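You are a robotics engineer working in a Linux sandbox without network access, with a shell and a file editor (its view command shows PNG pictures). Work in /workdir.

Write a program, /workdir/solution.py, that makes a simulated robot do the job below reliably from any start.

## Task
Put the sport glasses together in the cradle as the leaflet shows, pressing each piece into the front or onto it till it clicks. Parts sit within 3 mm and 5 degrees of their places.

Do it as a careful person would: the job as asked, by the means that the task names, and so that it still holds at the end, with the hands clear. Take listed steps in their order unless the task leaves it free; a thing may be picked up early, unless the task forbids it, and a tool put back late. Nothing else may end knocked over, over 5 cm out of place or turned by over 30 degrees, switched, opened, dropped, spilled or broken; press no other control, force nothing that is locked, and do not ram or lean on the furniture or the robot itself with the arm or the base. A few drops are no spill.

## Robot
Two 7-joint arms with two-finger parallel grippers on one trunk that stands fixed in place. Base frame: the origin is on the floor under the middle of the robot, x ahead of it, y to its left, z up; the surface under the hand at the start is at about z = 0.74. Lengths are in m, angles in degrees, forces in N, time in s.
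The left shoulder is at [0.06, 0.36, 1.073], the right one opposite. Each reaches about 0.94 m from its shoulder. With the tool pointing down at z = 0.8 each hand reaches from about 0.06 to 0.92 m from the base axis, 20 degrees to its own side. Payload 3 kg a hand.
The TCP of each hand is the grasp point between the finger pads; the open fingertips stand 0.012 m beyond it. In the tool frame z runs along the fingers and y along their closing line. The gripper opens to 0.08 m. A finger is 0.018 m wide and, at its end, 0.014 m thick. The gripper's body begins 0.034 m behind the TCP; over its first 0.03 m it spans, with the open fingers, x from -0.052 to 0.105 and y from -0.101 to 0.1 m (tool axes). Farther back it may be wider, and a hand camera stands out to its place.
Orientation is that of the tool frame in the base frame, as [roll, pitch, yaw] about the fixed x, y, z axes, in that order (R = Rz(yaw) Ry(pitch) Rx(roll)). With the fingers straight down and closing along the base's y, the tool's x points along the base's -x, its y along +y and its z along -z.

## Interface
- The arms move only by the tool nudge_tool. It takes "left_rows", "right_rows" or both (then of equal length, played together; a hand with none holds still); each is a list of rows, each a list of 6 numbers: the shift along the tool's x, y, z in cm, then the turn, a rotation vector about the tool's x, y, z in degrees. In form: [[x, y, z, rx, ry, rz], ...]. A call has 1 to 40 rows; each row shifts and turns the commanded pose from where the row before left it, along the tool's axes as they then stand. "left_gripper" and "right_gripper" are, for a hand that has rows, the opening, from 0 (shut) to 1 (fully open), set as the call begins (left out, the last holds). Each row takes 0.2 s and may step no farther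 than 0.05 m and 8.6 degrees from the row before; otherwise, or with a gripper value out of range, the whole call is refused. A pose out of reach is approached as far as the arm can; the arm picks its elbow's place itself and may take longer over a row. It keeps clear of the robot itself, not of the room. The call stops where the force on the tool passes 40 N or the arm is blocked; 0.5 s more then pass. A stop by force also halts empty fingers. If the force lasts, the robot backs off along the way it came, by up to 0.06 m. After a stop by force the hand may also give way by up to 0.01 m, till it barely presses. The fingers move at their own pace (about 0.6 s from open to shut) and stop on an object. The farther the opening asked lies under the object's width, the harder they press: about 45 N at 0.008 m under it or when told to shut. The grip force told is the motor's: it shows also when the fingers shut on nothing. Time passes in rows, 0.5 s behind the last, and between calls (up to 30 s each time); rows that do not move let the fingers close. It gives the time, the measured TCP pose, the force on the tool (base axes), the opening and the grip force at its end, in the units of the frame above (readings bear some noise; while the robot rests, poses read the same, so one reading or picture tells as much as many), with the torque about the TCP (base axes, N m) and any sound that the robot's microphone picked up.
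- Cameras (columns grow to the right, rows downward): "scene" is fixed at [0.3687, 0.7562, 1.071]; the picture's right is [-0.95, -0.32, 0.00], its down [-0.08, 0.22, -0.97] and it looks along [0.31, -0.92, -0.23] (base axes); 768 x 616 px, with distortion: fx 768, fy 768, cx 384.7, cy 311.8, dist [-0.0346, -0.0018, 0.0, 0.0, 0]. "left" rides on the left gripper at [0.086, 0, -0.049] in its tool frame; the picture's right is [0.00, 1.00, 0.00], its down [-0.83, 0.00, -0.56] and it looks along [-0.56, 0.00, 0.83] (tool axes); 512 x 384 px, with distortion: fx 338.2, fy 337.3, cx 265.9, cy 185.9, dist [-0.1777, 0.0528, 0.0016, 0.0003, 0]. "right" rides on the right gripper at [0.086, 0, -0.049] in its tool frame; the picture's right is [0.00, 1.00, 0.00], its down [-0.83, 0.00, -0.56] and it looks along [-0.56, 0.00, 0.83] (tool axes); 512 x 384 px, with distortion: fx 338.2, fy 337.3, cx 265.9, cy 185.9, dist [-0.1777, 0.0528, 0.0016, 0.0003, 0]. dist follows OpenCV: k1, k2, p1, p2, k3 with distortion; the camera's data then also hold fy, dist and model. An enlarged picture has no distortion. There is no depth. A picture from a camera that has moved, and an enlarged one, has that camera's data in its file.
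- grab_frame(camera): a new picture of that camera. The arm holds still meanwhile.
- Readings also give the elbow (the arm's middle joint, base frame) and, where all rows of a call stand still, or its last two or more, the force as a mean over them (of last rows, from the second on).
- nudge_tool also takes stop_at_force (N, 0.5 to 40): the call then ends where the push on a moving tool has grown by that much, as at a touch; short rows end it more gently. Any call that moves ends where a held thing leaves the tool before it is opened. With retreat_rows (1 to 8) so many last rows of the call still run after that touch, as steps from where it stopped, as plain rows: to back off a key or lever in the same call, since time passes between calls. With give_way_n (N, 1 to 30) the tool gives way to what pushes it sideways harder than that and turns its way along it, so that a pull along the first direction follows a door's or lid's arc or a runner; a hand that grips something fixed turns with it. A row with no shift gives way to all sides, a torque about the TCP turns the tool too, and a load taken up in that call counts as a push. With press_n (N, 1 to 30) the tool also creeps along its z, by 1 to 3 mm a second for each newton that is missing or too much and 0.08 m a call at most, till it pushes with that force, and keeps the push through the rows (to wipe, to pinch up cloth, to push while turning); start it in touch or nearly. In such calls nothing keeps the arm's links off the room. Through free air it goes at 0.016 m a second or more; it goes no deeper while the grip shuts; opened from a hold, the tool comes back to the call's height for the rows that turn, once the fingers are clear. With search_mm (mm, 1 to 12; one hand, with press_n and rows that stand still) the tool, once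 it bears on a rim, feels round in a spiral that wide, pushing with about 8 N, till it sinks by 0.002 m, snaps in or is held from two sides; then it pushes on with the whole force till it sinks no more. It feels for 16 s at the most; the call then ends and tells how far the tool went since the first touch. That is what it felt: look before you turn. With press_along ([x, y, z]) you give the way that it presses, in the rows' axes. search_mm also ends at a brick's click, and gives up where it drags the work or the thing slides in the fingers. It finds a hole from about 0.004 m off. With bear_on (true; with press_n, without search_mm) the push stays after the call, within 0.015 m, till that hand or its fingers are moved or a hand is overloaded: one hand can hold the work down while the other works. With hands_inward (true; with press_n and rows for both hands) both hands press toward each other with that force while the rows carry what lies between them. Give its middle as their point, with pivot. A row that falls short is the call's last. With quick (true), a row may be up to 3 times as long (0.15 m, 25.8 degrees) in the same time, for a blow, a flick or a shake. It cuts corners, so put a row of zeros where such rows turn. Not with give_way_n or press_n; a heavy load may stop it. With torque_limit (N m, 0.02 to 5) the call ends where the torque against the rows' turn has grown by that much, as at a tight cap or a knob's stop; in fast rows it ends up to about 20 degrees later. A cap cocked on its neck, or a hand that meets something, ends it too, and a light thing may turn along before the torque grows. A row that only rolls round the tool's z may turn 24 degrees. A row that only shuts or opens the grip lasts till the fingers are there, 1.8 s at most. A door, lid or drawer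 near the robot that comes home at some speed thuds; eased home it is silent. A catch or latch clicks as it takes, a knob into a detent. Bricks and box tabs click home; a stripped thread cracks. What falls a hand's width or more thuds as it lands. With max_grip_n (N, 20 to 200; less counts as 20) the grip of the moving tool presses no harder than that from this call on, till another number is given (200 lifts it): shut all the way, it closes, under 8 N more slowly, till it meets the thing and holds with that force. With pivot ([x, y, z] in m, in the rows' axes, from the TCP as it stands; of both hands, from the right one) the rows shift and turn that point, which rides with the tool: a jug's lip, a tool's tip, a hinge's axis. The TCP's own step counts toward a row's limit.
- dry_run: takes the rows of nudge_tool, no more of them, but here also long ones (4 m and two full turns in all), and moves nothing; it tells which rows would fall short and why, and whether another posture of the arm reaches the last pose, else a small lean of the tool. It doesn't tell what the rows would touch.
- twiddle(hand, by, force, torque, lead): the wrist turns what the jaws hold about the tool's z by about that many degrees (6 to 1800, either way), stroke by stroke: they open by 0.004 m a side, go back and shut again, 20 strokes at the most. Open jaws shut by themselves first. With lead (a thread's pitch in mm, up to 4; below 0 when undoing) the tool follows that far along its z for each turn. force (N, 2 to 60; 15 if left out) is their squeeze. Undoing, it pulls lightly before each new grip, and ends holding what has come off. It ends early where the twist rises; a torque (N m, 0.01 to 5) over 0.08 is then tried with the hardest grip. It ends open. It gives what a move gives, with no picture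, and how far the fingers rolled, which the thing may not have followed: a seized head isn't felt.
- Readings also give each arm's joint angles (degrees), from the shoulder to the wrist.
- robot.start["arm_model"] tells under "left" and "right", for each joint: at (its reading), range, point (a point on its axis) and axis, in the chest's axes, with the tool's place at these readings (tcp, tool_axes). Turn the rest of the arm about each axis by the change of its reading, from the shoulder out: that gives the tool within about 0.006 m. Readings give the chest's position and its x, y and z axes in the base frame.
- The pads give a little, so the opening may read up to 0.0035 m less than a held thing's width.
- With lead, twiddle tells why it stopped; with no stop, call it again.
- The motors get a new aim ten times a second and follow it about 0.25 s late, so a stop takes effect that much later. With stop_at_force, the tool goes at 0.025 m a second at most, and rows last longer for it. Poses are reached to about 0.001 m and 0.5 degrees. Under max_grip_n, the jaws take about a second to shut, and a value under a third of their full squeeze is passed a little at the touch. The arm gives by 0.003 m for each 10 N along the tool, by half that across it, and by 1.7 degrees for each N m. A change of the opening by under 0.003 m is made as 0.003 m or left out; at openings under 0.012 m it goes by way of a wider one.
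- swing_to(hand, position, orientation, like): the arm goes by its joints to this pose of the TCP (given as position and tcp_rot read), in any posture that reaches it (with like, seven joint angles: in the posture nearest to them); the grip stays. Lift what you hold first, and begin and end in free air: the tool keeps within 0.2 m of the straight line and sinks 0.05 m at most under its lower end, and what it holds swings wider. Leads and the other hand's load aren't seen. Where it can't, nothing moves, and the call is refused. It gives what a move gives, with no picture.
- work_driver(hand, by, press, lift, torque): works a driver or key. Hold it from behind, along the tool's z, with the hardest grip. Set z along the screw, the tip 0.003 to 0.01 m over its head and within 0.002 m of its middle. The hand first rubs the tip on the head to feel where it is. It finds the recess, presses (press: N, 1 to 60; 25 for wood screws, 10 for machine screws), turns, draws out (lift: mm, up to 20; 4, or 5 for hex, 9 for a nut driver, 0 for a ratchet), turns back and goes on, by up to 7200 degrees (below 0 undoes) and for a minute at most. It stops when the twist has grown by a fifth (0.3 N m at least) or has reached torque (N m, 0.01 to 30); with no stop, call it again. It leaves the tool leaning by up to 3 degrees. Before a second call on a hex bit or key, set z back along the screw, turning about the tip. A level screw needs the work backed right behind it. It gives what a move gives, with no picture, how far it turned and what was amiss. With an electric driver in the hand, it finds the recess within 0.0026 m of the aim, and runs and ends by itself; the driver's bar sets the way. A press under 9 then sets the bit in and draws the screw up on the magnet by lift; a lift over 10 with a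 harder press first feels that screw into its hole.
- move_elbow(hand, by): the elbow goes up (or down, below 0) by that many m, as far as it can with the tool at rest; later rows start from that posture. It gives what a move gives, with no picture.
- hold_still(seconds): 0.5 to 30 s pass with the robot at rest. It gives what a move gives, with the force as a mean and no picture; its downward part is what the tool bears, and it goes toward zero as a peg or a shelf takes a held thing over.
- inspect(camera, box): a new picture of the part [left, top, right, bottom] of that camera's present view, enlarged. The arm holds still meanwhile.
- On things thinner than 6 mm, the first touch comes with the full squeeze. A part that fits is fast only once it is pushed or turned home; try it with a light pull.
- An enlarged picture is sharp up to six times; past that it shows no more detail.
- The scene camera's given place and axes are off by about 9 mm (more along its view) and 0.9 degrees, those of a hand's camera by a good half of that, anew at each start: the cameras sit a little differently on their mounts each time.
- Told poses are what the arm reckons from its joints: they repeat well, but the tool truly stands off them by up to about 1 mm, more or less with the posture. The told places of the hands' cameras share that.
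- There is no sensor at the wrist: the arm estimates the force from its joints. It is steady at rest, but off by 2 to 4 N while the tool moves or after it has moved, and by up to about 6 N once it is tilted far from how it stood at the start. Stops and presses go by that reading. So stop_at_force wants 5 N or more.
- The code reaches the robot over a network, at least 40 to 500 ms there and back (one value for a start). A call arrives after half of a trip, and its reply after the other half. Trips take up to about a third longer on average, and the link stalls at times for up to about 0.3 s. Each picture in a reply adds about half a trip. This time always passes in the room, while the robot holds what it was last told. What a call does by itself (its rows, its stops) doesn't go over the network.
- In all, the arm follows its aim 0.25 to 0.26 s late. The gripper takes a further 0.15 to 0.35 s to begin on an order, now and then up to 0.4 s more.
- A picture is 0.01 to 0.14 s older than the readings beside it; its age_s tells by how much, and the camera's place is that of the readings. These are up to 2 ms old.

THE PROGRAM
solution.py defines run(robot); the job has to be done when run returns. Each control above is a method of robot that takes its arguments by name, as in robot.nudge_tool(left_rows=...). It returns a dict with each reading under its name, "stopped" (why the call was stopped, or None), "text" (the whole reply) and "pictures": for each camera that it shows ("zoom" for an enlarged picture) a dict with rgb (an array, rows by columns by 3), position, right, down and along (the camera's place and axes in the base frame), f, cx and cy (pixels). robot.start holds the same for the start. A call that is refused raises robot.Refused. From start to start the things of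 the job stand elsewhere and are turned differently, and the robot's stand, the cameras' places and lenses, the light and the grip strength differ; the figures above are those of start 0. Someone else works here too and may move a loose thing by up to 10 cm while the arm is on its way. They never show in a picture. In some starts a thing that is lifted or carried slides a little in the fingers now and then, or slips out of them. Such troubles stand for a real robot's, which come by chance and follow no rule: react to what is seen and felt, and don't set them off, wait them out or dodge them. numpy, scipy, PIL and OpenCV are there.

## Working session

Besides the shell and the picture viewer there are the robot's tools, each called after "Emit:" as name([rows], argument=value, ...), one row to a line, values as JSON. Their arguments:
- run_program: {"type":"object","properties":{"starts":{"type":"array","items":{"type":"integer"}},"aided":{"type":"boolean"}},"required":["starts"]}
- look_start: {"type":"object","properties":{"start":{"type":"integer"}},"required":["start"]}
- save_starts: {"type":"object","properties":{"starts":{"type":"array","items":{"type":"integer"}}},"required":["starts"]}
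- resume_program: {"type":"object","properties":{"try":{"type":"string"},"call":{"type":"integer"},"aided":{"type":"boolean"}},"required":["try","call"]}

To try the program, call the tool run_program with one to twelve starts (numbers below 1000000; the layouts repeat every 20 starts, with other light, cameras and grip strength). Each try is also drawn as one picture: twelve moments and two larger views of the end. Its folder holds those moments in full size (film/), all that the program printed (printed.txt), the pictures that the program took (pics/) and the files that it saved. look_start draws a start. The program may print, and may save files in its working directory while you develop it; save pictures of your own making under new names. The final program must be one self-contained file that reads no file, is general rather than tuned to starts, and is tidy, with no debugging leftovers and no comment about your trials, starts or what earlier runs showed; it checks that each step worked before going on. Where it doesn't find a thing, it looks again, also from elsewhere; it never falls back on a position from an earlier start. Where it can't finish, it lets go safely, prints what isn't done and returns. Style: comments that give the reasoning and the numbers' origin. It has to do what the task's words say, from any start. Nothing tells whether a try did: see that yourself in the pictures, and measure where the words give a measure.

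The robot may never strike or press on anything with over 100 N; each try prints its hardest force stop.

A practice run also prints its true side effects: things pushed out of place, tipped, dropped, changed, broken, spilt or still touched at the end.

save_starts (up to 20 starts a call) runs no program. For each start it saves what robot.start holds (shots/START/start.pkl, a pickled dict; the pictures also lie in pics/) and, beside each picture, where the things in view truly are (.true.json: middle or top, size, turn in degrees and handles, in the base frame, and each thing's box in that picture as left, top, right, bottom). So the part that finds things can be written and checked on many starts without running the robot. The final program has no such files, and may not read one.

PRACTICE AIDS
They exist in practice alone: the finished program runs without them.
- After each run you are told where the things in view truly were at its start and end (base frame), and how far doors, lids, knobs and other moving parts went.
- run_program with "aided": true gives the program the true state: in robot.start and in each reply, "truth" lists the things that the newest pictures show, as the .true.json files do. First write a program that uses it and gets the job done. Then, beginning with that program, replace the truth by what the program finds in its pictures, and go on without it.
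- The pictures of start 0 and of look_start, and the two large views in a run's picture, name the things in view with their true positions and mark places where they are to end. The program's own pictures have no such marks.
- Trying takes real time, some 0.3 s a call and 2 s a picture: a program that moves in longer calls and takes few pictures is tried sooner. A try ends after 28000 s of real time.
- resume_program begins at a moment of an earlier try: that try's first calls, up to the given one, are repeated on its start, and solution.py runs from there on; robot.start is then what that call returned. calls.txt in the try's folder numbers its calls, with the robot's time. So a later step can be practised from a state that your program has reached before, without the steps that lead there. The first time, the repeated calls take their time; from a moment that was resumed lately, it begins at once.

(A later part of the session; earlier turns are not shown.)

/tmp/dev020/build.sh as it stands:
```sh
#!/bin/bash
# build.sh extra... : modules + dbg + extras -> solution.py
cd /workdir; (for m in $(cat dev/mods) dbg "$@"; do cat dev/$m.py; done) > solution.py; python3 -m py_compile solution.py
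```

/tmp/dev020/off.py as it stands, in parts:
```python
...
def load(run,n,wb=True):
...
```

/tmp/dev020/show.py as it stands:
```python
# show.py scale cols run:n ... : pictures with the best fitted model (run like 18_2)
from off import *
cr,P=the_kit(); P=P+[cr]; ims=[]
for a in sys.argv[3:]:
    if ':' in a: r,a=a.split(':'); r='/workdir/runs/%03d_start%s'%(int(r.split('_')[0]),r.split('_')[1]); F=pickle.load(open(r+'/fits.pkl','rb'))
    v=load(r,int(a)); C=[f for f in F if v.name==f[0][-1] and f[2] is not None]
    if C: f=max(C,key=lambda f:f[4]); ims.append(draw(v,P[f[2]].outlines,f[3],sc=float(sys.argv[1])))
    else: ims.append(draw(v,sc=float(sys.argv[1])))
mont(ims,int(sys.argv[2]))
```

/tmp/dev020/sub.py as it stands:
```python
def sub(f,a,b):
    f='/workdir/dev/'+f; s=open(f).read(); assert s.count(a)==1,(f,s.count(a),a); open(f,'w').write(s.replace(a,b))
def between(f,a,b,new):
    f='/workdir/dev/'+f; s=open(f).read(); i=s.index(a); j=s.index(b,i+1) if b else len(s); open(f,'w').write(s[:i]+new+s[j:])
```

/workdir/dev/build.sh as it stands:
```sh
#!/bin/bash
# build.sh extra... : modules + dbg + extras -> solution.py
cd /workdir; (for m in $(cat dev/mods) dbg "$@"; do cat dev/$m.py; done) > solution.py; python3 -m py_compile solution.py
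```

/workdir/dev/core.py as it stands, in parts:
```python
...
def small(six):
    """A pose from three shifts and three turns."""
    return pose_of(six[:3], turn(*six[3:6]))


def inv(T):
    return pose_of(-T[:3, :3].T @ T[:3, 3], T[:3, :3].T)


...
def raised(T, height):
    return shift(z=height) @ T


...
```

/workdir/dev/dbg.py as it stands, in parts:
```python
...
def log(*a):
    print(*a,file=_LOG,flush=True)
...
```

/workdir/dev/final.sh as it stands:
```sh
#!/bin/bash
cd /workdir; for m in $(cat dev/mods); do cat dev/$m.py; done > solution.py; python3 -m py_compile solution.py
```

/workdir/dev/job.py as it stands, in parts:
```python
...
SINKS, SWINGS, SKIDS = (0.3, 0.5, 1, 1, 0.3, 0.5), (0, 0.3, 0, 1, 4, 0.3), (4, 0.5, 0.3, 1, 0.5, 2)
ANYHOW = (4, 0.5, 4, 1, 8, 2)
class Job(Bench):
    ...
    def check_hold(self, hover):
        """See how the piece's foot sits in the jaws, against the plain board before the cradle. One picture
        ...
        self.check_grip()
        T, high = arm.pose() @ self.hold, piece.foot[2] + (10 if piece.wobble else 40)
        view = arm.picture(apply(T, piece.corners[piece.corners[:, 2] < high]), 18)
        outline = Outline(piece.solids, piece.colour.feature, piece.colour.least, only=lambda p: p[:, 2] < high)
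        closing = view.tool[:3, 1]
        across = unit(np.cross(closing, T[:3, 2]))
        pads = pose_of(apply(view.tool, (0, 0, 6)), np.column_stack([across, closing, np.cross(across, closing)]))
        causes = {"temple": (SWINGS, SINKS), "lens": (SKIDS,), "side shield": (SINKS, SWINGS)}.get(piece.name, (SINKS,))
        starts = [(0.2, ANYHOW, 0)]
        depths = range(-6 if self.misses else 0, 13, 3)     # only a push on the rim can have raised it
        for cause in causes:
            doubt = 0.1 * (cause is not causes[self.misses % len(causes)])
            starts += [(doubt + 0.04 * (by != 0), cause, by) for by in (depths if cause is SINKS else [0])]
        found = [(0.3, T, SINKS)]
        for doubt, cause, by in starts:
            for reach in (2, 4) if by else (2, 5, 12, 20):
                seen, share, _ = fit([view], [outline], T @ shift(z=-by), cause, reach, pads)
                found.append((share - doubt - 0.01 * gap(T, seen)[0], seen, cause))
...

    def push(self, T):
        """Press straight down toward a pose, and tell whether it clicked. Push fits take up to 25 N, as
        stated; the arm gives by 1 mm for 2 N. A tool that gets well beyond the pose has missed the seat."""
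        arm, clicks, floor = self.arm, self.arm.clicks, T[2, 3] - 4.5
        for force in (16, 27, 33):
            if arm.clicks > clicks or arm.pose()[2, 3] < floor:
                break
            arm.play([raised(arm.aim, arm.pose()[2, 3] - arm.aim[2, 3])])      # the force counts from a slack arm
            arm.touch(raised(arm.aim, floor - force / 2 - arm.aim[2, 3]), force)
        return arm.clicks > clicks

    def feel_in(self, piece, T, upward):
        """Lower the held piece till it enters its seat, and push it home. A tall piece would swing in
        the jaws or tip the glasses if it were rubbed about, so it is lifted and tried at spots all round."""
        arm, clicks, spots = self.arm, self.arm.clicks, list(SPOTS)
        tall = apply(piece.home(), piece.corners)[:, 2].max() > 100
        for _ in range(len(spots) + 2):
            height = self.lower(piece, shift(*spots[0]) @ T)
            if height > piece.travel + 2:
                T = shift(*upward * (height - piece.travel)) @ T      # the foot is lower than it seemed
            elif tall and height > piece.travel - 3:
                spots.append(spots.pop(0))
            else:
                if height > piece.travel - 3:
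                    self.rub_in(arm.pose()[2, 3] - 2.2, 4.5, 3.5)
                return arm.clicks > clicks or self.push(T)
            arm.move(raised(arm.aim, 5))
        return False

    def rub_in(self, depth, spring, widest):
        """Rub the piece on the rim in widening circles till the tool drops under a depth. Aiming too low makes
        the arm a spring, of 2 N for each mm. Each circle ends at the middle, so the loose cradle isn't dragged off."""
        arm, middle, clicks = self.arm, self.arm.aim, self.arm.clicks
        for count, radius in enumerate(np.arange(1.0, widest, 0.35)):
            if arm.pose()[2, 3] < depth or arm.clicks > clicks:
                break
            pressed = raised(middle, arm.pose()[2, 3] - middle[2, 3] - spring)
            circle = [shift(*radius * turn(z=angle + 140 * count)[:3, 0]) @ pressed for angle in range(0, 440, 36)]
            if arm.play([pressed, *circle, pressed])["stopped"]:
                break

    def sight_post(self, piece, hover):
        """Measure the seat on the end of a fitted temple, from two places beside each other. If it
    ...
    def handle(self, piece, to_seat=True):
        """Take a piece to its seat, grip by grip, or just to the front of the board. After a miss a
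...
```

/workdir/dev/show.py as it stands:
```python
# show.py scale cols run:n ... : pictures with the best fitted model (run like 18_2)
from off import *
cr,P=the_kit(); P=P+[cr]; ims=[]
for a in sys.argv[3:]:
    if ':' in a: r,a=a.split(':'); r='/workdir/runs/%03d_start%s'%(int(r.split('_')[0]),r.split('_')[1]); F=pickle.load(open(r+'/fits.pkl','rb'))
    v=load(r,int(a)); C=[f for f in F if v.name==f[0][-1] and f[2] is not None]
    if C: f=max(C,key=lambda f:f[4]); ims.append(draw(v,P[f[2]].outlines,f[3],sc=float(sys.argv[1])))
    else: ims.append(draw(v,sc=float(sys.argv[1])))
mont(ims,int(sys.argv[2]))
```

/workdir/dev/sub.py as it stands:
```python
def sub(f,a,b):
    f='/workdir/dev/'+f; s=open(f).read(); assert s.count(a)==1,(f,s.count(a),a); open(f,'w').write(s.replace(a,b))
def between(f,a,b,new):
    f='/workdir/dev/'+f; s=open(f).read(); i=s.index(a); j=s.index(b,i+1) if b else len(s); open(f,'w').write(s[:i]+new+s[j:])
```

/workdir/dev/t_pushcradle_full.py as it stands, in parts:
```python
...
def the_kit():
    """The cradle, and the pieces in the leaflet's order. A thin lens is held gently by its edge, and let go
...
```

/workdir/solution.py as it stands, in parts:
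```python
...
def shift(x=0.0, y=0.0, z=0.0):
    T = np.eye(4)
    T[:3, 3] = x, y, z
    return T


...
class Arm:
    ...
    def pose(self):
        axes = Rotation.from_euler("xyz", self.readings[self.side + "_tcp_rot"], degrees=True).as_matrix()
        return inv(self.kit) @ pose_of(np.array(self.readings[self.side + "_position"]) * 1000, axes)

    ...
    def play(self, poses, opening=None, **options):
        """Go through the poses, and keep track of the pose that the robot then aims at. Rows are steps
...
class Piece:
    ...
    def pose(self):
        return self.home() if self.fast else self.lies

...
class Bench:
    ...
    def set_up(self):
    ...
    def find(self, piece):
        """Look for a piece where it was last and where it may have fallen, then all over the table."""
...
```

```bash
cd /workdir/dev && cat > hold_replay2.py <<'E'
# as hold_replay, but stores every candidate so that the scoring can be tried offline
from off import *
import re, off
P=the_kit()[1]; out=[]
runs=sorted(glob.glob('/workdir/runs/022_*')+glob.glob('/workdir/runs/032_*')+['/workdir/runs/020_start0','/workdir/runs/020_start4'])[int(sys.argv[1])::2]
class A: pass
G=Job.check_hold.__globals__; _f=G['fit']; rec=[]
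def f2(views,outlines,T,spread,reach,*a,**k):
    r=_f(views,outlines,T,spread,reach,*a,**k); rec.append((spread,T,reach,r[0],r[1])); return r
G['fit']=f2
for r in runs:
    F=pickle.load(open(r+'/fits.pkl','rb')); L=open(r+'/log.txt').read().split('\n')
    for i,l in enumerate(L):
        if not(l.startswith('> check_hold') and L[i-2].startswith('< pick')): continue
        m=next(re.search(r"\['p(\d+)'\] \[(.*?)\]",x) for x in L[i:i+30] if 'fit check_hold' in x); v=load(r,int(m.group(1))); T=small(np.array(m.group(2).split(),float))
        C=[f for f in F if f[0][-1]==v.name]; p=P[C[0][2]]
        if p.name[0] not in 'sne': continue
        for s in (0,4,7.5) if p.name[0] in 'ste' else (0,3.5):
            J=Job.__new__(Job); J.arm=A(); J.arm.pose=lambda:v.tool; J.arm.picture=lambda*a:v; J.arm.mount=inv(v.tool)@v.pose; J.go=J.check_grip=lambda*a:None
            J.held=p; J.misses=0; J.hold=inv(v.tool)@raised(T,s); rec.clear(); J.check_hold(v.tool)
            out.append((r[14:],v.name,p.name,s,T,v.tool@J.hold,list(rec)))
pickle.dump(out,open('/tmp/hrr%s.pkl'%sys.argv[1],'wb'))
E
export OMP_NUM_THREADS=1; (python3 hold_replay2.py 0 & python3 hold_replay2.py 1; wait); cat > hr3.py <<'E'
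from off import *
O=sum((pickle.load(open('/tmp/hrr%d.pkl'%i,'rb')) for i in (0,1)),[])
nm={SINKS:'sink',SWINGS:'swing',ANYHOW:'any',SKIDS:'skid'}
for r,v,n,s,T,seen,rec in O:
    d=(seen-T)[:3,3]
    if np.linalg.norm(d)>2:
        w=[c for c in rec if np.allclose(c[3],seen)]
        near=max([c for c in rec if np.linalg.norm((c[3]-T)[:3,3])<1.5] or [None],key=lambda c:c[4] if c else 0)
        print(r,v,n,s,d.round(1),(nm[w[0][0]],round(w[0][4],2)) if w else 'none','| near',(nm[near[0]],round(near[4],2)) if near else None)
E
python3 hr3.py
```

```text
022_start15 p0623 side shield 4 [ 0.1 -0.   3.4] ('sink', np.float64(1.0)) | near ('sink', np.float64(0.99))
022_start15 p0623 side shield 7.5 [ 0.1 -0.1  3.4] ('sink', np.float64(0.99)) | near ('sink', np.float64(0.99))
022_start15 p0878 ear grip 7.5 [ 2.3 -0.1 -0.3] ('any', np.float64(0.99)) | near ('sink', np.float64(0.79))
032_start217 p0738 side shield 0 [ 0.3 -0.2 -7.7] ('sink', np.float64(0.94)) | near ('sink', np.float64(0.72))
032_start217 p0738 side shield 4 [ 0.2 -0.  -7.9] ('sink', np.float64(0.93)) | near ('sink', np.float64(0.72))
032_start217 p0738 side shield 7.5 [ 0.3 -0.1 -5.4] ('sink', np.float64(0.91)) | near ('sink', np.float64(0.72))
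020_start4 p0944 ear grip 4 [-2.8  0.  -0.1] ('any', np.float64(0.99)) | near ('sink', np.float64(0.74))
020_start4 p0944 ear grip 7.5 [-3.5  0.1 -0.3] ('any', np.float64(0.99)) | near ('sink', np.float64(0.74))
020_start4 p1134 ear grip 0 [ 0.1 -4.4 -3. ] ('any', np.float64(1.0)) | near ('any', 0.0)
020_start4 p1134 ear grip 4 [ 0.1 -0.2 -9.3] ('sink', np.float64(0.56)) | near ('sink', 0.0)
020_start4 p1134 ear grip 7.5 [0.  0.  7.5] ('any', 0.0) | near None
022_start16 p0681 side shield 4 [ 0.6 -0.1  2.6] ('sink', np.float64(0.88)) | near ('sink', np.float64(0.79))
022_start16 p0681 side shield 7.5 [0.6 0.1 2.3] ('sink', np.float64(0.85)) | near ('sink', np.float64(0.78))
022_start8 p0760 side shield 4 [-0.1 -0.1  2.5] ('sink', np.float64(0.94)) | near ('sink', np.float64(1.0))
032_start111 p0655 side shield 4 [-0.4 -0.   3.3] ('sink', np.float64(0.85)) | near ('sink', np.float64(0.72))
032_start111 p0655 side shield 7.5 [-0.5 -0.1  3.3] ('sink', np.float64(0.85)) | near ('sink', np.float64(0.72))
```

```bash
cd /workdir && grep -n "p1134" runs/020_start4/log.txt | head -1; grep -A14 "pic p1134" runs/020_start4/log.txt | cut -c1-170; grep -h "< check_hold" runs/02[02]_*/log.txt runs/032_*/log.txt | python3 -c "
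import sys,re,numpy as np
for l in sys.stdin:
    m=re.search(r'TRUE-est \[(.*?)\] tilt (\S+)',l)
    if m and np.linalg.norm(np.array(m.group(1).split(),float))>3: print(l.strip()[:150])
" | head -20; cd dev; OMP_NUM_THREADS=1 python3 show.py 1 2 20_4:1134 20_4:944
```

```text
1620:   pic p1134 left check_hold
   pic p1134 left check_hold
   fit check_hold ['p1134'] [ -64.3  -161.18  186.05   -0.15   -0.15   -0.71] by [0. 0. 0. 0. 0. 0.] share 0.00
   fit check_hold ['p1134'] [ -64.3  -161.18  186.05   -0.15   -0.15   -0.71] by [0. 0. 0. 0. 0. 0.] share 0.00
   fit check_hold ['p1134'] [ -64.3  -161.18  186.05   -0.15   -0.15   -0.71] by [0. 0. 0. 0. 0. 0.] share 0.00
   fit check_hold ['p1134'] [ -64.3  -161.18  186.05   -0.15   -0.15   -0.71] by [0. 0. 0. 0. 0. 0.] share 0.00
   fit check_hold ['p1134'] [ -64.3  -161.18  186.05   -0.15   -0.15   -0.71] by [0. 0. 0. 0. 0. 0.] share 0.00
   fit check_hold ['p1134'] [ -64.3  -161.18  186.05   -0.15   -0.15   -0.71] by [0. 0. 0. 0. 0. 0.] share 0.00
   fit check_hold ['p1134'] [ -64.3  -161.18  186.05   -0.15   -0.15   -0.71] by [ 0.06 -4.38 -3.06  1.37 -0.02 -0.01] share 1.00
   fit check_hold ['p1134'] [ -64.3  -161.18  186.05   -0.15   -0.15   -0.71] by [ 0.06 -4.37 -3.06  1.37 -0.02 -0.01] share 1.00
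< check_hold None [   6.8  -162.9    14.9    -0.      0.    -48.26] TRUE-est [ 0.1  2.7 -3.3] tilt 0 yaw 180
   #1136 t=1773 l move 7 to [-64.73  22.71 192.41  -0.67  26.37   0.  ] err [-0.7  0.2 -0.1] F [-0.7 -0.7 -0.6] w 8.5 0.6  
> sight_post ear grip #1136
   #1137 t=1774 l move 1 to [-29.96  22.33 207.34  -0.72  26.36  -0.04] err [-0.3  1.   0.5] F [-1.  -0.2  0. ] w 8.5 0.7  
   pic p1138 left sight_post
   #1139 t=1775 l move 2 to [-99.95  23.21 207.39  -0.72  26.36  -0.04] err [-0.4 -0.8 -0.2] F [-0.5  1.1 -1. ] w 8.5 0.9  
< check_hold None [141.92  14.33   2.2    1.54  -0.04   0.  ] TRUE-est [ 0.2  2.5 -1.7] tilt 4 yaw -0
< check_hold None [228.17  93.25   2.3   -1.04  -3.24   0.05] TRUE-est [ 0.2  2.  -6. ] tilt 1 yaw 1
< check_hold None [140.21  94.98   2.3    0.25   3.69   0.02] TRUE-est [ 1.8  2.5 -1.6] tilt 0 yaw -1
< check_hold None [   6.8  -162.9    14.9    -0.      0.    -48.26] TRUE-est [ 0.1  2.7 -3.3] tilt 0 yaw 180
< check_hold None [   6.8  -162.9    14.9    -0.      0.    -48.26] TRUE-est [ 0.5  2.5 -4.2] tilt 1 yaw 180
< check_hold None [141.61  95.89   2.3    3.19   3.7    0.03] TRUE-est [ 0.5  3.2 -0.8] tilt 4 yaw -1
< check_hold None [143.19  93.72   2.3    1.95   3.51   0.  ] TRUE-est [-0.5  3.3 -0.7] tilt 2 yaw 0
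< check_hold None [142.01  14.28   2.2    0.92   0.14   0.  ] TRUE-est [-0.   6.1 -5.2] tilt 1 yaw -1
< check_hold None [142.01  14.28   2.2    0.92   0.14   0.  ] TRUE-est [ 0.4  3.7 -0.8] tilt 4 yaw 1
< check_hold None [142.01  14.28   2.2    0.92   0.14   0.  ] TRUE-est [-0.4  4.1 -1. ] tilt 5 yaw 0
< check_hold None [142.01  14.28   2.2    0.92   0.14   0.  ] TRUE-est [-0.   3.5 -1.2] tilt 5 yaw -1
< check_hold None [142.01  14.28   2.2    0.92   0.14   0.  ] TRUE-est [ 0.3  3.9 -0.5] tilt 5 yaw 1
< check_hold None [142.01  14.28   2.2    0.92   0.14   0.  ] TRUE-est [-0.6  3.9 -0.6] tilt 5 yaw 1
< check_hold None [142.01  14.28   2.2    0.92   0.14   0.  ] TRUE-est [ 0.4  4.4 -0.8] tilt 5 yaw 1
< check_hold None [142.01  14.28   2.2    0.92   0.14   0.  ] TRUE-est [-0.1  4.5 -0.5] tilt 5 yaw 1
< check_hold None [142.01  14.28   2.2    0.92   0.14   0.  ] TRUE-est [-0.4  3.8 -0.2] tilt 4 yaw 1
< check_hold None [142.01  14.28   2.2    0.92   0.14   0.  ] TRUE-est [ 0.3  4.1 -0.9] tilt 5 yaw -1
< check_hold None [142.01  14.28   2.2    0.92   0.14   0.  ] TRUE-est [-0.   3.8 -0.7] tilt 5 yaw -1
< check_hold None [142.01  14.28   2.2    0.92   0.14   0.  ] TRUE-est [ 0.2  3.5 -0.2] tilt 5 yaw 1
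< check_hold None [142.01  14.28   2.2    0.92   0.14   0.  ] TRUE-est [-0.2  3.6 -0.6] tilt 5 yaw -1
```

View /workdir/v/m.png

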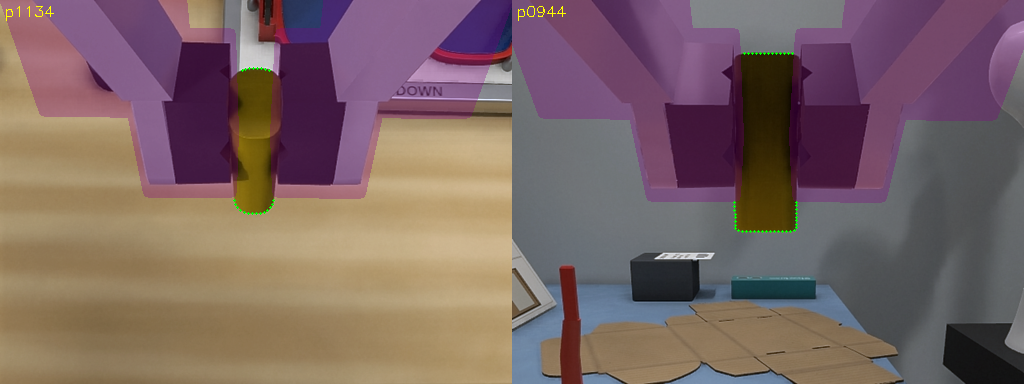

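```bash
cd /workdir/dev && cat > /tmp/ed.py <<'E'
from sub import *
f='job.py'
sub(f,'''        starts = [(0.2, ANYHOW, 0)]
''','''        starts = [] if piece.name == "side shield" else [(0.2, ANYHOW, 0)]      # of a shield only the edge shows
''')
sub(f,'''    def push(self, T):
''','''    def push(self, T, gently=False):
''')
sub(f,'''        for force in (16, 27, 33):
''','''        for force in (16,) if gently else (16, 27, 33):
''')
sub(f,'''                if height > piece.travel - 3:
                    self.rub_in(arm.pose()[2, 3] - 2.2, 4.5, 3.5)
                return arm.clicks > clicks or self.push(T)
''','''                entered = height <= piece.travel - 3 or self.rub_in(arm.pose()[2, 3] - 2.2, 4.5, 3.5)
                # On the rim, a hard push folds a side shield over in the jaws, so that comes last.
                return arm.clicks > clicks or self.push(T, gently=piece.wobble and not entered and self.misses < 2)
''')
sub(f,'''        """Rub the piece on the rim in widening circles till the tool drops under a depth. Aiming too low makes
        the arm a spring, of 2 N for each mm. Each circle ends at the middle, so the loose cradle isn't dragged off."""
''','''        """Rub the piece on the rim in widening circles till the tool drops under a depth, and tell whether it did.
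        Aiming too low makes the arm a spring, of 2 N for each mm. Each circle ends at the middle, so that the
        loose cradle isn't dragged off."""
''')
sub(f,'''            if arm.play([pressed, *circle, pressed])["stopped"]:
                break
''','''            if arm.play([pressed, *circle, pressed])["stopped"]:
                break
        return arm.pose()[2, 3] < depth
''')
E
PYTHONPATH=. python3 /tmp/ed.py; cat > t_slide2.py <<'E'


_rng=np.random.default_rng(int(time.time()*1000)%100000)
_pick0=Job.pick
def _pick(self,piece,plan):
    s={'side shield':_rng.uniform(3,10)}.get(piece.name,0)
    ok=_pick0(self,piece,plan._replace(grip=shift(z=s)@plan.grip))
    if ok and s: self.hold=self.first_hold=self.hold@shift(y=_rng.uniform(-1.5,1.5),z=s); log('SLID %s %.1f'%(piece.name,s))
    return ok
Job.pick=_pick
def _assemble(self):
    self.set_up()
    for piece in self.pieces:
        if not piece.sure: self.find(piece)
    for piece in self.pieces[:9]: self.handle(piece)
Job.assemble=_assemble
E
./build.sh t_slide2; awk 'length>120' job.py; OMP_NUM_THREADS=1 python3 -m py_compile ../solution.py
```

```text
(no output)
```

```bash
cd /workdir/dev && python3 - <<'E'
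s=open('t_slide2.py').read()
s=s.replace('''    for piece in self.pieces:
        if not piece.sure: self.find(piece)
    for piece in self.pieces[:9]: self.handle(piece)''','''    for piece in self.pieces[:1]+self.pieces[7:9]: self.handle(piece)''')
open('t_slide2.py','w').write(s)
E
./build.sh t_slide2; tail -8 ../solution.py
```

```text
    ok=_pick0(self,piece,plan._replace(grip=shift(z=s)@plan.grip))
    if ok and s: self.hold=self.first_hold=self.hold@shift(y=_rng.uniform(-1.5,1.5),z=s); log('SLID %s %.1f'%(piece.name,s))
    return ok
Job.pick=_pick
def _assemble(self):
    self.set_up()
    for piece in self.pieces[:1]+self.pieces[7:9]: self.handle(piece)
Job.assemble=_assemble
```

Emit:
run_program(starts=[216,217,215,111,208,104], aided=true)

```text
start 216: the program ran to its end; ended at 254 s after 154 calls; force stops 0; side effects: none; picture: runs/034_start216/film.png
truly, at the start (base frame, m): frame front middle [0.799, 0.218, 0.767], turned -94.0 degrees; left mirror lens middle [0.681, 0.196, 0.764], turned -94.0 degrees; nose pad middle [0.553, -0.002, 0.753], turned 8.0 degrees; brow pad middle [0.485, 0.006, 0.752], turned -6.0 degrees; side shield middle [0.685, -0.176, 0.772], turned -94.0 degrees; left sport temple middle [0.765, -0.175, 0.816], turned -94.0 degrees; ear grip middle [0.603, 0.141, 0.753], turned -66.0 degrees; right mirror lens middle [0.687, 0.281, 0.764], turned -94.0 degrees; nose pad middle [0.488, 0.25, 0.744], turned 27.0 degrees; brow pad middle [0.534, -0.266, 0.747], turned 102.0 degrees; side shield middle [0.691, -0.09, 0.772], turned -94.0 degrees; right sport temple middle [0.77, -0.101, 0.816], turned -94.0 degrees; ear grip middle [0.762, 0.042, 0.753], turned -95.0 degrees; brown mailer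 left inner wall middle [0.574, -0.28, 0.741], turned to 0.0 degrees (shut 90.0, open 0.0); brown mailer left wall top middle [0.574, -0.314, 0.741], turned to 0.0 degrees (shut 90.0, open 0.0); brown mailer left front ear middle [0.485, -0.358, 0.741], turned to -0.0 degrees (shut 90.0, open 0.0)
truly, at the end (base frame, m): frame front middle [0.691, 0.053, 0.769], turned -94.0 degrees; left mirror lens middle [0.681, 0.196, 0.764], turned -94.0 degrees; nose pad middle [0.554, -0.002, 0.753], turned 8.0 degrees; brow pad middle [0.486, 0.006, 0.752], turned -6.0 degrees; side shield middle [0.679, -0.017, 0.789], turned -95.0 degrees; left sport temple middle [0.765, -0.175, 0.816], turned -94.0 degrees; ear grip middle [0.603, 0.141, 0.753], turned -69.0 degrees; right mirror lens middle [0.687, 0.281, 0.764], turned -94.0 degrees; nose pad middle [0.488, 0.25, 0.744], turned 27.0 degrees; brow pad middle [0.534, -0.266, 0.747], turned 102.0 degrees; side shield middle [0.689, 0.124, 0.789], turned -94.0 degrees; right sport temple middle [0.77, -0.102, 0.816], turned -94.0 degrees; ear grip middle [0.762, 0.042, 0.753], turned -98.0 degrees
truly, parts that move: brown mailer left inner wall turns from 90 (shut) to 0 (open) degrees: 0 at the start, 0 to 0 on the way, 0 at the end; brown mailer left wall top turns from 90 (shut) to 0 (open) degrees: 0 at the start, 0 to 0 on the way, 0 at the end; brown mailer left front ear turns from 90 (shut) to 0 (open) degrees: -0 at the start, -0 to -0 on the way, -0 at the end; brown mailer left back ear turns from 90 (shut) to 0 (open) degrees: 0 at the start, 0 to 0 on the way, 0 at the end
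calls 154 real 396 ------ss----

start 217: the program ran to its end; ended at 222 s after 154 calls; force stops 0; side effects: none; picture: runs/034_start217/film.png
truly, at the start (base frame, m): frame front middle [0.765, 0.248, 0.767], turned -84.0 degrees; left mirror lens middle [0.653, 0.207, 0.764], turned -84.0 degrees; nose pad middle [0.456, 0.186, 0.744], turned -2.0 degrees; brow pad middle [0.642, -0.195, 0.753], turned -15.0 degrees; side shield middle [0.721, -0.159, 0.772], turned -84.0 degrees; left sport temple middle [0.799, -0.145, 0.816], turned -84.0 degrees; ear grip middle [0.535, -0.057, 0.753], turned -129.0 degrees; right mirror lens middle [0.644, 0.291, 0.764], turned -84.0 degrees; nose pad middle [0.553, -0.029, 0.753], turned 27.0 degrees; brow pad middle [0.764, 0.072, 0.753], turned 106.0 degrees; side shield middle [0.712, -0.073, 0.772], turned -84.0 degrees; right sport temple middle [0.791, -0.071, 0.816], turned -84.0 degrees; ear grip middle [0.475, 0.156, 0.752], turned -174.0 degrees; nose rest middle [0.675, 0.442, 0.776], turned -84.0 degrees; nose rest middle [0.735, 0.448, 0.776], turned -84.0 degrees; left temple of the red display sunglasses middle [0.67, 0.566, 0.783], turned to 88.1 degrees (shut 88.0, open 0.0)
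truly, at the end (base frame, m): frame front middle [0.687, 0.068, 0.769], turned -85.0 degrees; left mirror lens middle [0.653, 0.207, 0.764], turned -84.0 degrees; nose pad middle [0.456, 0.186, 0.744], turned -2.0 degrees; brow pad middle [0.642, -0.195, 0.753], turned -15.0 degrees; side shield middle [0.685, -0.003, 0.789], turned -85.0 degrees; left sport temple middle [0.799, -0.144, 0.816], turned -84.0 degrees; ear grip middle [0.535, -0.057, 0.753], turned -131.0 degrees; right mirror lens middle [0.644, 0.291, 0.764], turned -84.0 degrees; nose pad middle [0.553, -0.029, 0.753], turned 27.0 degrees; brow pad middle [0.764, 0.072, 0.753], turned 106.0 degrees; side shield middle [0.674, 0.137, 0.789], turned -83.0 degrees; right sport temple middle [0.791, -0.071, 0.816], turned -84.0 degrees; ear grip middle [0.475, 0.156, 0.752], turned -174.0 degrees
truly, parts that move: left temple of the red display sunglasses turns from 88 (shut) to 0 (open) degrees: 88.1 at the start, 88.1 to 88.1 on the way, 88.1 at the end; brown mailer left inner wall turns from 90 (shut) to 0 (open) degrees: 0 at the start, 0 to 0 on the way, 0 at the end; brown mailer left wall top turns from 90 (shut) to 0 (open) degrees: 0 at the start, 0 to 0 on the way, 0 at the end; brown mailer left back ear turns from 90 (shut) to 0 (open) degrees: 0 at the start, 0 to 0 on the way, 0 at the end
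calls 154 real 352 ------ss----

start 215: the program ran to its end; ended at 241 s after 156 calls; force stops 0; side effects: none; picture: runs/034_start215/film.png
truly, at the start (base frame, m): frame front middle [0.795, 0.271, 0.767], turned -84.0 degrees; left mirror lens middle [0.683, 0.229, 0.764], turned -84.0 degrees; nose pad middle [0.611, 0.353, 0.744], turned -75.0 degrees; brow pad middle [0.77, -0.07, 0.753], turned -2.0 degrees; side shield middle [0.751, -0.136, 0.772], turned -84.0 degrees; left sport temple middle [0.829, -0.122, 0.816], turned -84.0 degrees; ear grip middle [0.778, 0.15, 0.753], turned -7.0 degrees; right mirror lens middle [0.674, 0.313, 0.764], turned -84.0 degrees; nose pad middle [0.576, 0.053, 0.753], turned -27.0 degrees; brow pad middle [0.631, 0.236, 0.753], turned -145.0 degrees; side shield middle [0.742, -0.051, 0.772], turned -84.0 degrees; right sport temple middle [0.822, -0.048, 0.816], turned -84.0 degrees; ear grip middle [0.857, -0.201, 0.744], turned 50.0 degrees; brown mailer left inner wall middle [0.688, -0.236, 0.741], turned to 0.0 degrees (shut 90.0, open 0.0); brown mailer left front ear middle [0.607, -0.323, 0.741], turned to -0.0 degrees (shut 90.0, open 0.0); brown mailer left wall top middle [0.691, -0.27, 0.741], turned to 0.0 degrees (shut 90.0, open 0.0)
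truly, at the end (base frame, m): frame front middle [0.717, 0.089, 0.769], turned -85.0 degrees; left mirror lens middle [0.683, 0.229, 0.764], turned -84.0 degrees; nose pad middle [0.611, 0.353, 0.744], turned -75.0 degrees; brow pad middle [0.77, -0.07, 0.753], turned -2.0 degrees; side shield middle [0.716, 0.018, 0.789], turned -85.0 degrees; left sport temple middle [0.829, -0.122, 0.816], turned -84.0 degrees; ear grip middle [0.778, 0.15, 0.753], turned -8.0 degrees; right mirror lens middle [0.674, 0.313, 0.764], turned -84.0 degrees; nose pad middle [0.576, 0.053, 0.753], turned -33.0 degrees; brow pad middle [0.631, 0.236, 0.753], turned -145.0 degrees; side shield middle [0.704, 0.159, 0.789], turned -85.0 degrees; right sport temple middle [0.822, -0.049, 0.816], turned -84.0 degrees; ear grip middle [0.857, -0.201, 0.744], turned 50.0 degrees
truly, parts that move: brown mailer left inner wall turns from 90 (shut) to 0 (open) degrees: 0 at the start, 0 to 0 on the way, 0 at the end; brown mailer left front ear turns from 90 (shut) to 0 (open) degrees: -0 at the start, -0 to -0 on the way, -0 at the end; brown mailer left wall top turns from 90 (shut) to 0 (open) degrees: 0 at the start, 0 to 0 on the way, 0 at the end; brown mailer left back ear turns from 90 (shut) to 0 (open) degrees: 0 at the start, 0 to 0 on the way, 0 at the end
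calls 156 real 420 ------ss----

start 111: the program ran to its end; ended at 267 s after 171 calls; force stops 0; side effects: none; picture: runs/034_start111/film.png
truly, at the start (base frame, m): frame front middle [0.803, 0.229, 0.767], turned -92.0 degrees; left mirror lens middle [0.686, 0.204, 0.764], turned -92.0 degrees; nose pad middle [0.536, 0.285, 0.753], turned 17.0 degrees; brow pad middle [0.782, -0.271, 0.744], turned -118.0 degrees; side shield middle [0.701, -0.167, 0.772], turned -92.0 degrees; left sport temple middle [0.78, -0.165, 0.816], turned -92.0 degrees; ear grip middle [0.821, 0.03, 0.753], turned -12.0 degrees; right mirror lens middle [0.689, 0.289, 0.764], turned -92.0 degrees; nose pad middle [0.782, 0.068, 0.753], turned 29.0 degrees; brow pad middle [0.837, -0.27, 0.744], turned 103.0 degrees; side shield middle [0.704, -0.081, 0.772], turned -92.0 degrees; right sport temple middle [0.783, -0.09, 0.816], turned -92.0 degrees; ear grip middle [0.631, 0.167, 0.753], turned 114.0 degrees; brown mailer left inner wall middle [0.624, -0.257, 0.741], turned to 0.0 degrees (shut 90.0, open 0.0); brown mailer left wall top middle [0.622, -0.292, 0.741], turned to 0.0 degrees (shut 90.0, open 0.0); brown mailer left outer wall middle [0.621, -0.326, 0.741], turned to -0.0 degrees (shut 90.0, open 0.0)
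truly, at the end (base frame, m): frame front middle [0.7, 0.061, 0.769], turned -91.0 degrees; left mirror lens middle [0.686, 0.204, 0.764], turned -92.0 degrees; nose pad middle [0.536, 0.285, 0.753], turned 16.0 degrees; brow pad middle [0.782, -0.271, 0.744], turned -118.0 degrees; side shield middle [0.691, -0.009, 0.789], turned -93.0 degrees; left sport temple middle [0.781, -0.164, 0.816], turned -92.0 degrees; ear grip middle [0.821, 0.03, 0.753], turned -13.0 degrees; right mirror lens middle [0.69, 0.289, 0.764], turned -92.0 degrees; nose pad middle [0.782, 0.068, 0.753], turned 30.0 degrees; brow pad middle [0.837, -0.27, 0.744], turned 103.0 degrees; side shield middle [0.694, 0.132, 0.789], turned -90.0 degrees; right sport temple middle [0.783, -0.091, 0.816], turned -92.0 degrees; ear grip middle [0.631, 0.167, 0.753], turned 119.0 degrees
truly, parts that move: brown mailer left inner wall turns from 90 (shut) to 0 (open) degrees: 0 at the start, 0 to 0 on the way, 0 at the end; brown mailer left wall top turns from 90 (shut) to 0 (open) degrees: 0 at the start, 0 to 0 on the way, 0 at the end; brown mailer left outer wall turns from 90 (shut) to 0 (open) degrees: -0 at the start, -0 to -0 on the way, -0 at the end; brown mailer left back ear turns from 90 (shut) to 0 (open) degrees: 0 at the start, 0 to 0 on the way, 0 at the end
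calls 171 real 413 ------ss----

start 208: the program ran to its end; ended at 268 s after 146 calls; force stops 0; side effects: none; picture: runs/034_start208/film.png
truly, at the start (base frame, m): frame front middle [0.706, 0.237, 0.767], turned -92.0 degrees; left mirror lens middle [0.589, 0.212, 0.764], turned -92.0 degrees; nose pad middle [0.509, -0.074, 0.753], turned -32.0 degrees; brow pad middle [0.502, 0.126, 0.753], turned 93.0 degrees; side shield middle [0.605, -0.16, 0.772], turned -92.0 degrees; left sport temple middle [0.684, -0.157, 0.816], turned -92.0 degrees; ear grip middle [0.782, -0.174, 0.744], turned -58.0 degrees; right mirror lens middle [0.592, 0.296, 0.764], turned -92.0 degrees; nose pad middle [0.595, 0.259, 0.753], turned 22.0 degrees; brow pad middle [0.712, -0.024, 0.753], turned 35.0 degrees; side shield middle [0.608, -0.074, 0.772], turned -92.0 degrees; right sport temple middle [0.687, -0.082, 0.816], turned -92.0 degrees; ear grip middle [0.698, 0.116, 0.753], turned -44.0 degrees; nose rest middle [0.643, 0.441, 0.776], turned -92.0 degrees; nose rest middle [0.703, 0.439, 0.776], turned -92.0 degrees; brown mailer left back ear middle [0.614, -0.331, 0.741], turned to 0.0 degrees (shut 90.0, open 0.0)
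truly, at the end (base frame, m): frame front middle [0.602, 0.068, 0.769], turned -91.0 degrees; left mirror lens middle [0.589, 0.212, 0.764], turned -92.0 degrees; nose pad middle [0.509, -0.074, 0.753], turned -36.0 degrees; brow pad middle [0.502, 0.126, 0.753], turned 93.0 degrees; side shield middle [0.594, -0.003, 0.789], turned -92.0 degrees; left sport temple middle [0.684, -0.156, 0.816], turned -92.0 degrees; ear grip middle [0.782, -0.174, 0.744], turned -58.0 degrees; right mirror lens middle [0.592, 0.296, 0.764], turned -92.0 degrees; nose pad middle [0.595, 0.259, 0.753], turned 22.0 degrees; brow pad middle [0.712, -0.024, 0.753], turned 35.0 degrees; side shield middle [0.596, 0.138, 0.789], turned -91.0 degrees; right sport temple middle [0.687, -0.083, 0.816], turned -92.0 degrees; ear grip middle [0.698, 0.116, 0.753], turned -46.0 degrees
truly, parts that move: brown mailer left back ear turns from 90 (shut) to 0 (open) degrees: 0 at the start, 0 to 0 on the way, 0 at the end; brown mailer left inner wall turns from 90 (shut) to 0 (open) degrees: 0 at the start, 0 to 0 on the way, 0 at the end; brown mailer left wall top turns from 90 (shut) to 0 (open) degrees: 0 at the start, 0 to 0 on the way, 0 at the end
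calls 146 real 392 ------ss----

start 104: the program ran to its end; ended at 267 s after 149 calls; force stops 0; side effects: none; picture: runs/034_start104/film.png
truly, at the start (base frame, m): frame front middle [0.636, 0.267, 0.767], turned -92.0 degrees; left mirror lens middle [0.519, 0.241, 0.764], turned -92.0 degrees; nose pad middle [0.685, 0.001, 0.744], turned -84.0 degrees; brow pad middle [0.416, -0.212, 0.746], turned -154.0 degrees; side shield middle [0.539, -0.13, 0.772], turned -92.0 degrees; left sport temple middle [0.618, -0.127, 0.816], turned -92.0 degrees; right mirror lens middle [0.522, 0.326, 0.764], turned -92.0 degrees; brow pad middle [0.619, -0.022, 0.753], turned -3.0 degrees; side shield middle [0.541, -0.044, 0.772], turned -92.0 degrees; right sport temple middle [0.62, -0.052, 0.816], turned -92.0 degrees; ear grip middle [0.622, -0.182, 0.749], turned -92.0 degrees; brown mailer left lid wing middle [0.561, -0.277, 0.741], turned to 0.0 degrees (shut 90.0, open 0.0); brown mailer left back ear middle [0.472, -0.299, 0.741], turned to 0.0 degrees (shut 90.0, open 0.0); brown mailer lid middle [0.599, -0.381, 0.741], turned to -0.0 degrees (shut 90.0, open 0.0); brown mailer back wall middle [0.515, -0.412, 0.741], turned to -0.0 degrees (shut 90.0, open 0.0); brown mailer left outer wall middle [0.385, -0.321, 0.741], turned to -0.0 degrees (shut 90.0, open 0.0)
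truly, at the end (base frame, m): frame front middle [0.535, 0.098, 0.769], turned -92.0 degrees; left mirror lens middle [0.52, 0.241, 0.764], turned -92.0 degrees; nose pad middle [0.685, 0.001, 0.744], turned -84.0 degrees; brow pad middle [0.416, -0.212, 0.746], turned -154.0 degrees; side shield middle [0.524, 0.028, 0.789], turned -91.0 degrees; left sport temple middle [0.618, -0.126, 0.816], turned -92.0 degrees; ear grip middle [0.325, -0.02, 0.744], turned -88.0 degrees; right mirror lens middle [0.522, 0.326, 0.764], turned -92.0 degrees; nose pad middle [0.371, 0.054, 0.753], turned -39.0 degrees; brow pad middle [0.619, -0.023, 0.753], turned -3.0 degrees; side shield middle [0.53, 0.169, 0.789], turned -92.0 degrees; right sport temple middle [0.62, -0.053, 0.816], turned -92.0 degrees; ear grip middle [0.622, -0.182, 0.749], turned -92.0 degrees
truly, parts that move: brown mailer left lid wing turns from 90 (shut) to 0 (open) degrees: 0 at the start, 0 to 0 on the way, 0 at the end; brown mailer left back ear turns from 90 (shut) to 0 (open) degrees: 0 at the start, 0 to 0 on the way, 0 at the end; brown mailer lid turns from 90 (shut) to 0 (open) degrees: -0 at the start, -0 to -0 on the way, -0 at the end; brown mailer back wall turns from 90 (shut) to 0 (open) degrees: -0 at the start, -0 to -0 on the way, -0 at the end; brown mailer left outer wall turns from 90 (shut) to 0 (open) degrees: -0 at the start, -0 to -0 on the way, -0 at the end; brown mailer left inner wall turns from 90 (shut) to 0 (open) degrees: 0 at the start, 0 to 0 on the way, 0 at the end
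calls 149 real 378 ------ss----
```

```bash
cd /workdir; cd dev && ./final.sh; cd .. && cp solution.py dev/final_035.py && md5sum solution.py && wc -l solution.py && awk 'length>120' solution.py; grep -n "open(\|pickle\|truth\|print(" solution.py; python3 -m pyflakes solution.py 2>&1 | head; OMP_NUM_THREADS=1 timeout 500 python3 dev/smoke.py 2 | tail -8
```

```text
1b70c0da2c69df92756ec5e21ae7f8ee  solution.py
1749 solution.py
1046:        print("Trying again:", trouble)
1730:            print("Not done: the glasses do not sit square in the cradle.")
1739:            print("The hand is not parked:", trouble)
1748:        print("Giving up: %s. Not done: %s." % (reason, missing or "the last look at the glasses"))
python3.13: No module named pyflakes
Trying again: the brow pad did not click
```

```bash
cd /workdir && cat dev/smoke.py; ps aux --sort=-%cpu | head -4 | cut -c1-150
```

```text
# runs solution.py's control flow against a kinematic mock with stubbed perception
import sys,os,pickle,numpy as np
sys.path.insert(0,'/workdir/dev'); import simplan
os.makedirs('/tmp/smoke',exist_ok=True); os.chdir('/tmp/smoke')
G={}; exec(compile(open('/workdir/solution.py').read(),'solution.py','exec'),G); globals().update({k:v for k,v in G.items() if k[0]!='_'})
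S=int(sys.argv[1]); REF=simplan.make(S); K=simplan.kitpose(S); rng=np.random.default_rng(S)
class Mock:
    Refused=KeyError
    def __init__(s):
        s.start=pickle.load(open(f'/workdir/shots/{S}/start.pkl','rb')); s.r={k:v for k,v in s.start.items() if k not in('pictures','arm_model')}
    def dry_run(s,**k): return {}
    def grab_frame(s,camera): return dict(s.r,pictures={camera:s.start['pictures'][camera]})
    def inspect(s,camera,box): return dict(s.r,pictures={'zoom':s.start['pictures'][camera]})
    def nudge_tool(s,**k):
        import json; json.dumps(k)
        for a in('left','right'):
            if a+'_rows' in k:
                T=pose_of(np.array(s.r[a+'_position'])*1000,Rotation.from_euler('xyz',s.r[a+'_tcp_rot'],degrees=True).as_matrix())
                for r in k[a+'_rows'][:-6 if k.get('stop_at_force',10)!=10 and len(k[a+'_rows'])>9 else None]:
                    assert np.linalg.norm(r[:3])<5 and np.linalg.norm(r[3:])<8.6,r
                    T=T@small(np.r_[np.array(r[:3])*10,r[3:]])
                s.r[a+'_position']=T[:3,3]/1000; s.r[a+'_tcp_rot']=Rotation.from_matrix(T[:3,:3]).as_euler('xyz',degrees=True)
                if a+'_gripper' in k:
                    f=sys._getframe()
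                    while f and f.f_code.co_name!='pick': f=f.f_back
                    s.r[a+'_width']=k[a+'_gripper']*.08 or ((f.f_locals['plan'].width or 10)/1000 if f else 0)
        return dict(s.r,stopped='x' if k.get('stop_at_force',10)!=10 else None,heard='snap' if k.get('stop_at_force',0)>11 and rng.random()<float(os.environ.get("P",.9)) else None)
G['_fit' if '_fit' in G else 'fit']=lambda v,o,T,*a,**k:(T,1.0 if rng.random()<.97 else 0,k.get('mount'))
G['locate_kit']=lambda arm:inv(arm.kit)@K; G['calibrate']=lambda arm:None
def find(J,p):
    if p.lies is None: p.lies=REF.pieces[J.pieces.index(p)].lies
    J.sightings(p); J.look(p,p.lies[:3,3]); p.sure=True
    if abs(p.lies[1,3]+140)<25 and abs(p.lies[0,3])<220: p.lies=resting(p,apply(p.lies,p.middle)[:2],levelled(p.lies))
Job.find=find
G['run'](Mock())
USER       PID %CPU %MEM    VSZ   RSS TTY      STAT START   TIME COMMAND
root      3087  0.7  0.0      0     0 ?        I    Jan03   4:29 [kdamond.0]
root         1  0.7  0.3  67304 14692 ?        S<Ll Jan03   5:06 /process_api --firecracker-init --addr 0.0.0.0:2024 --max-ws-buffer-size 32768 --bloc
```

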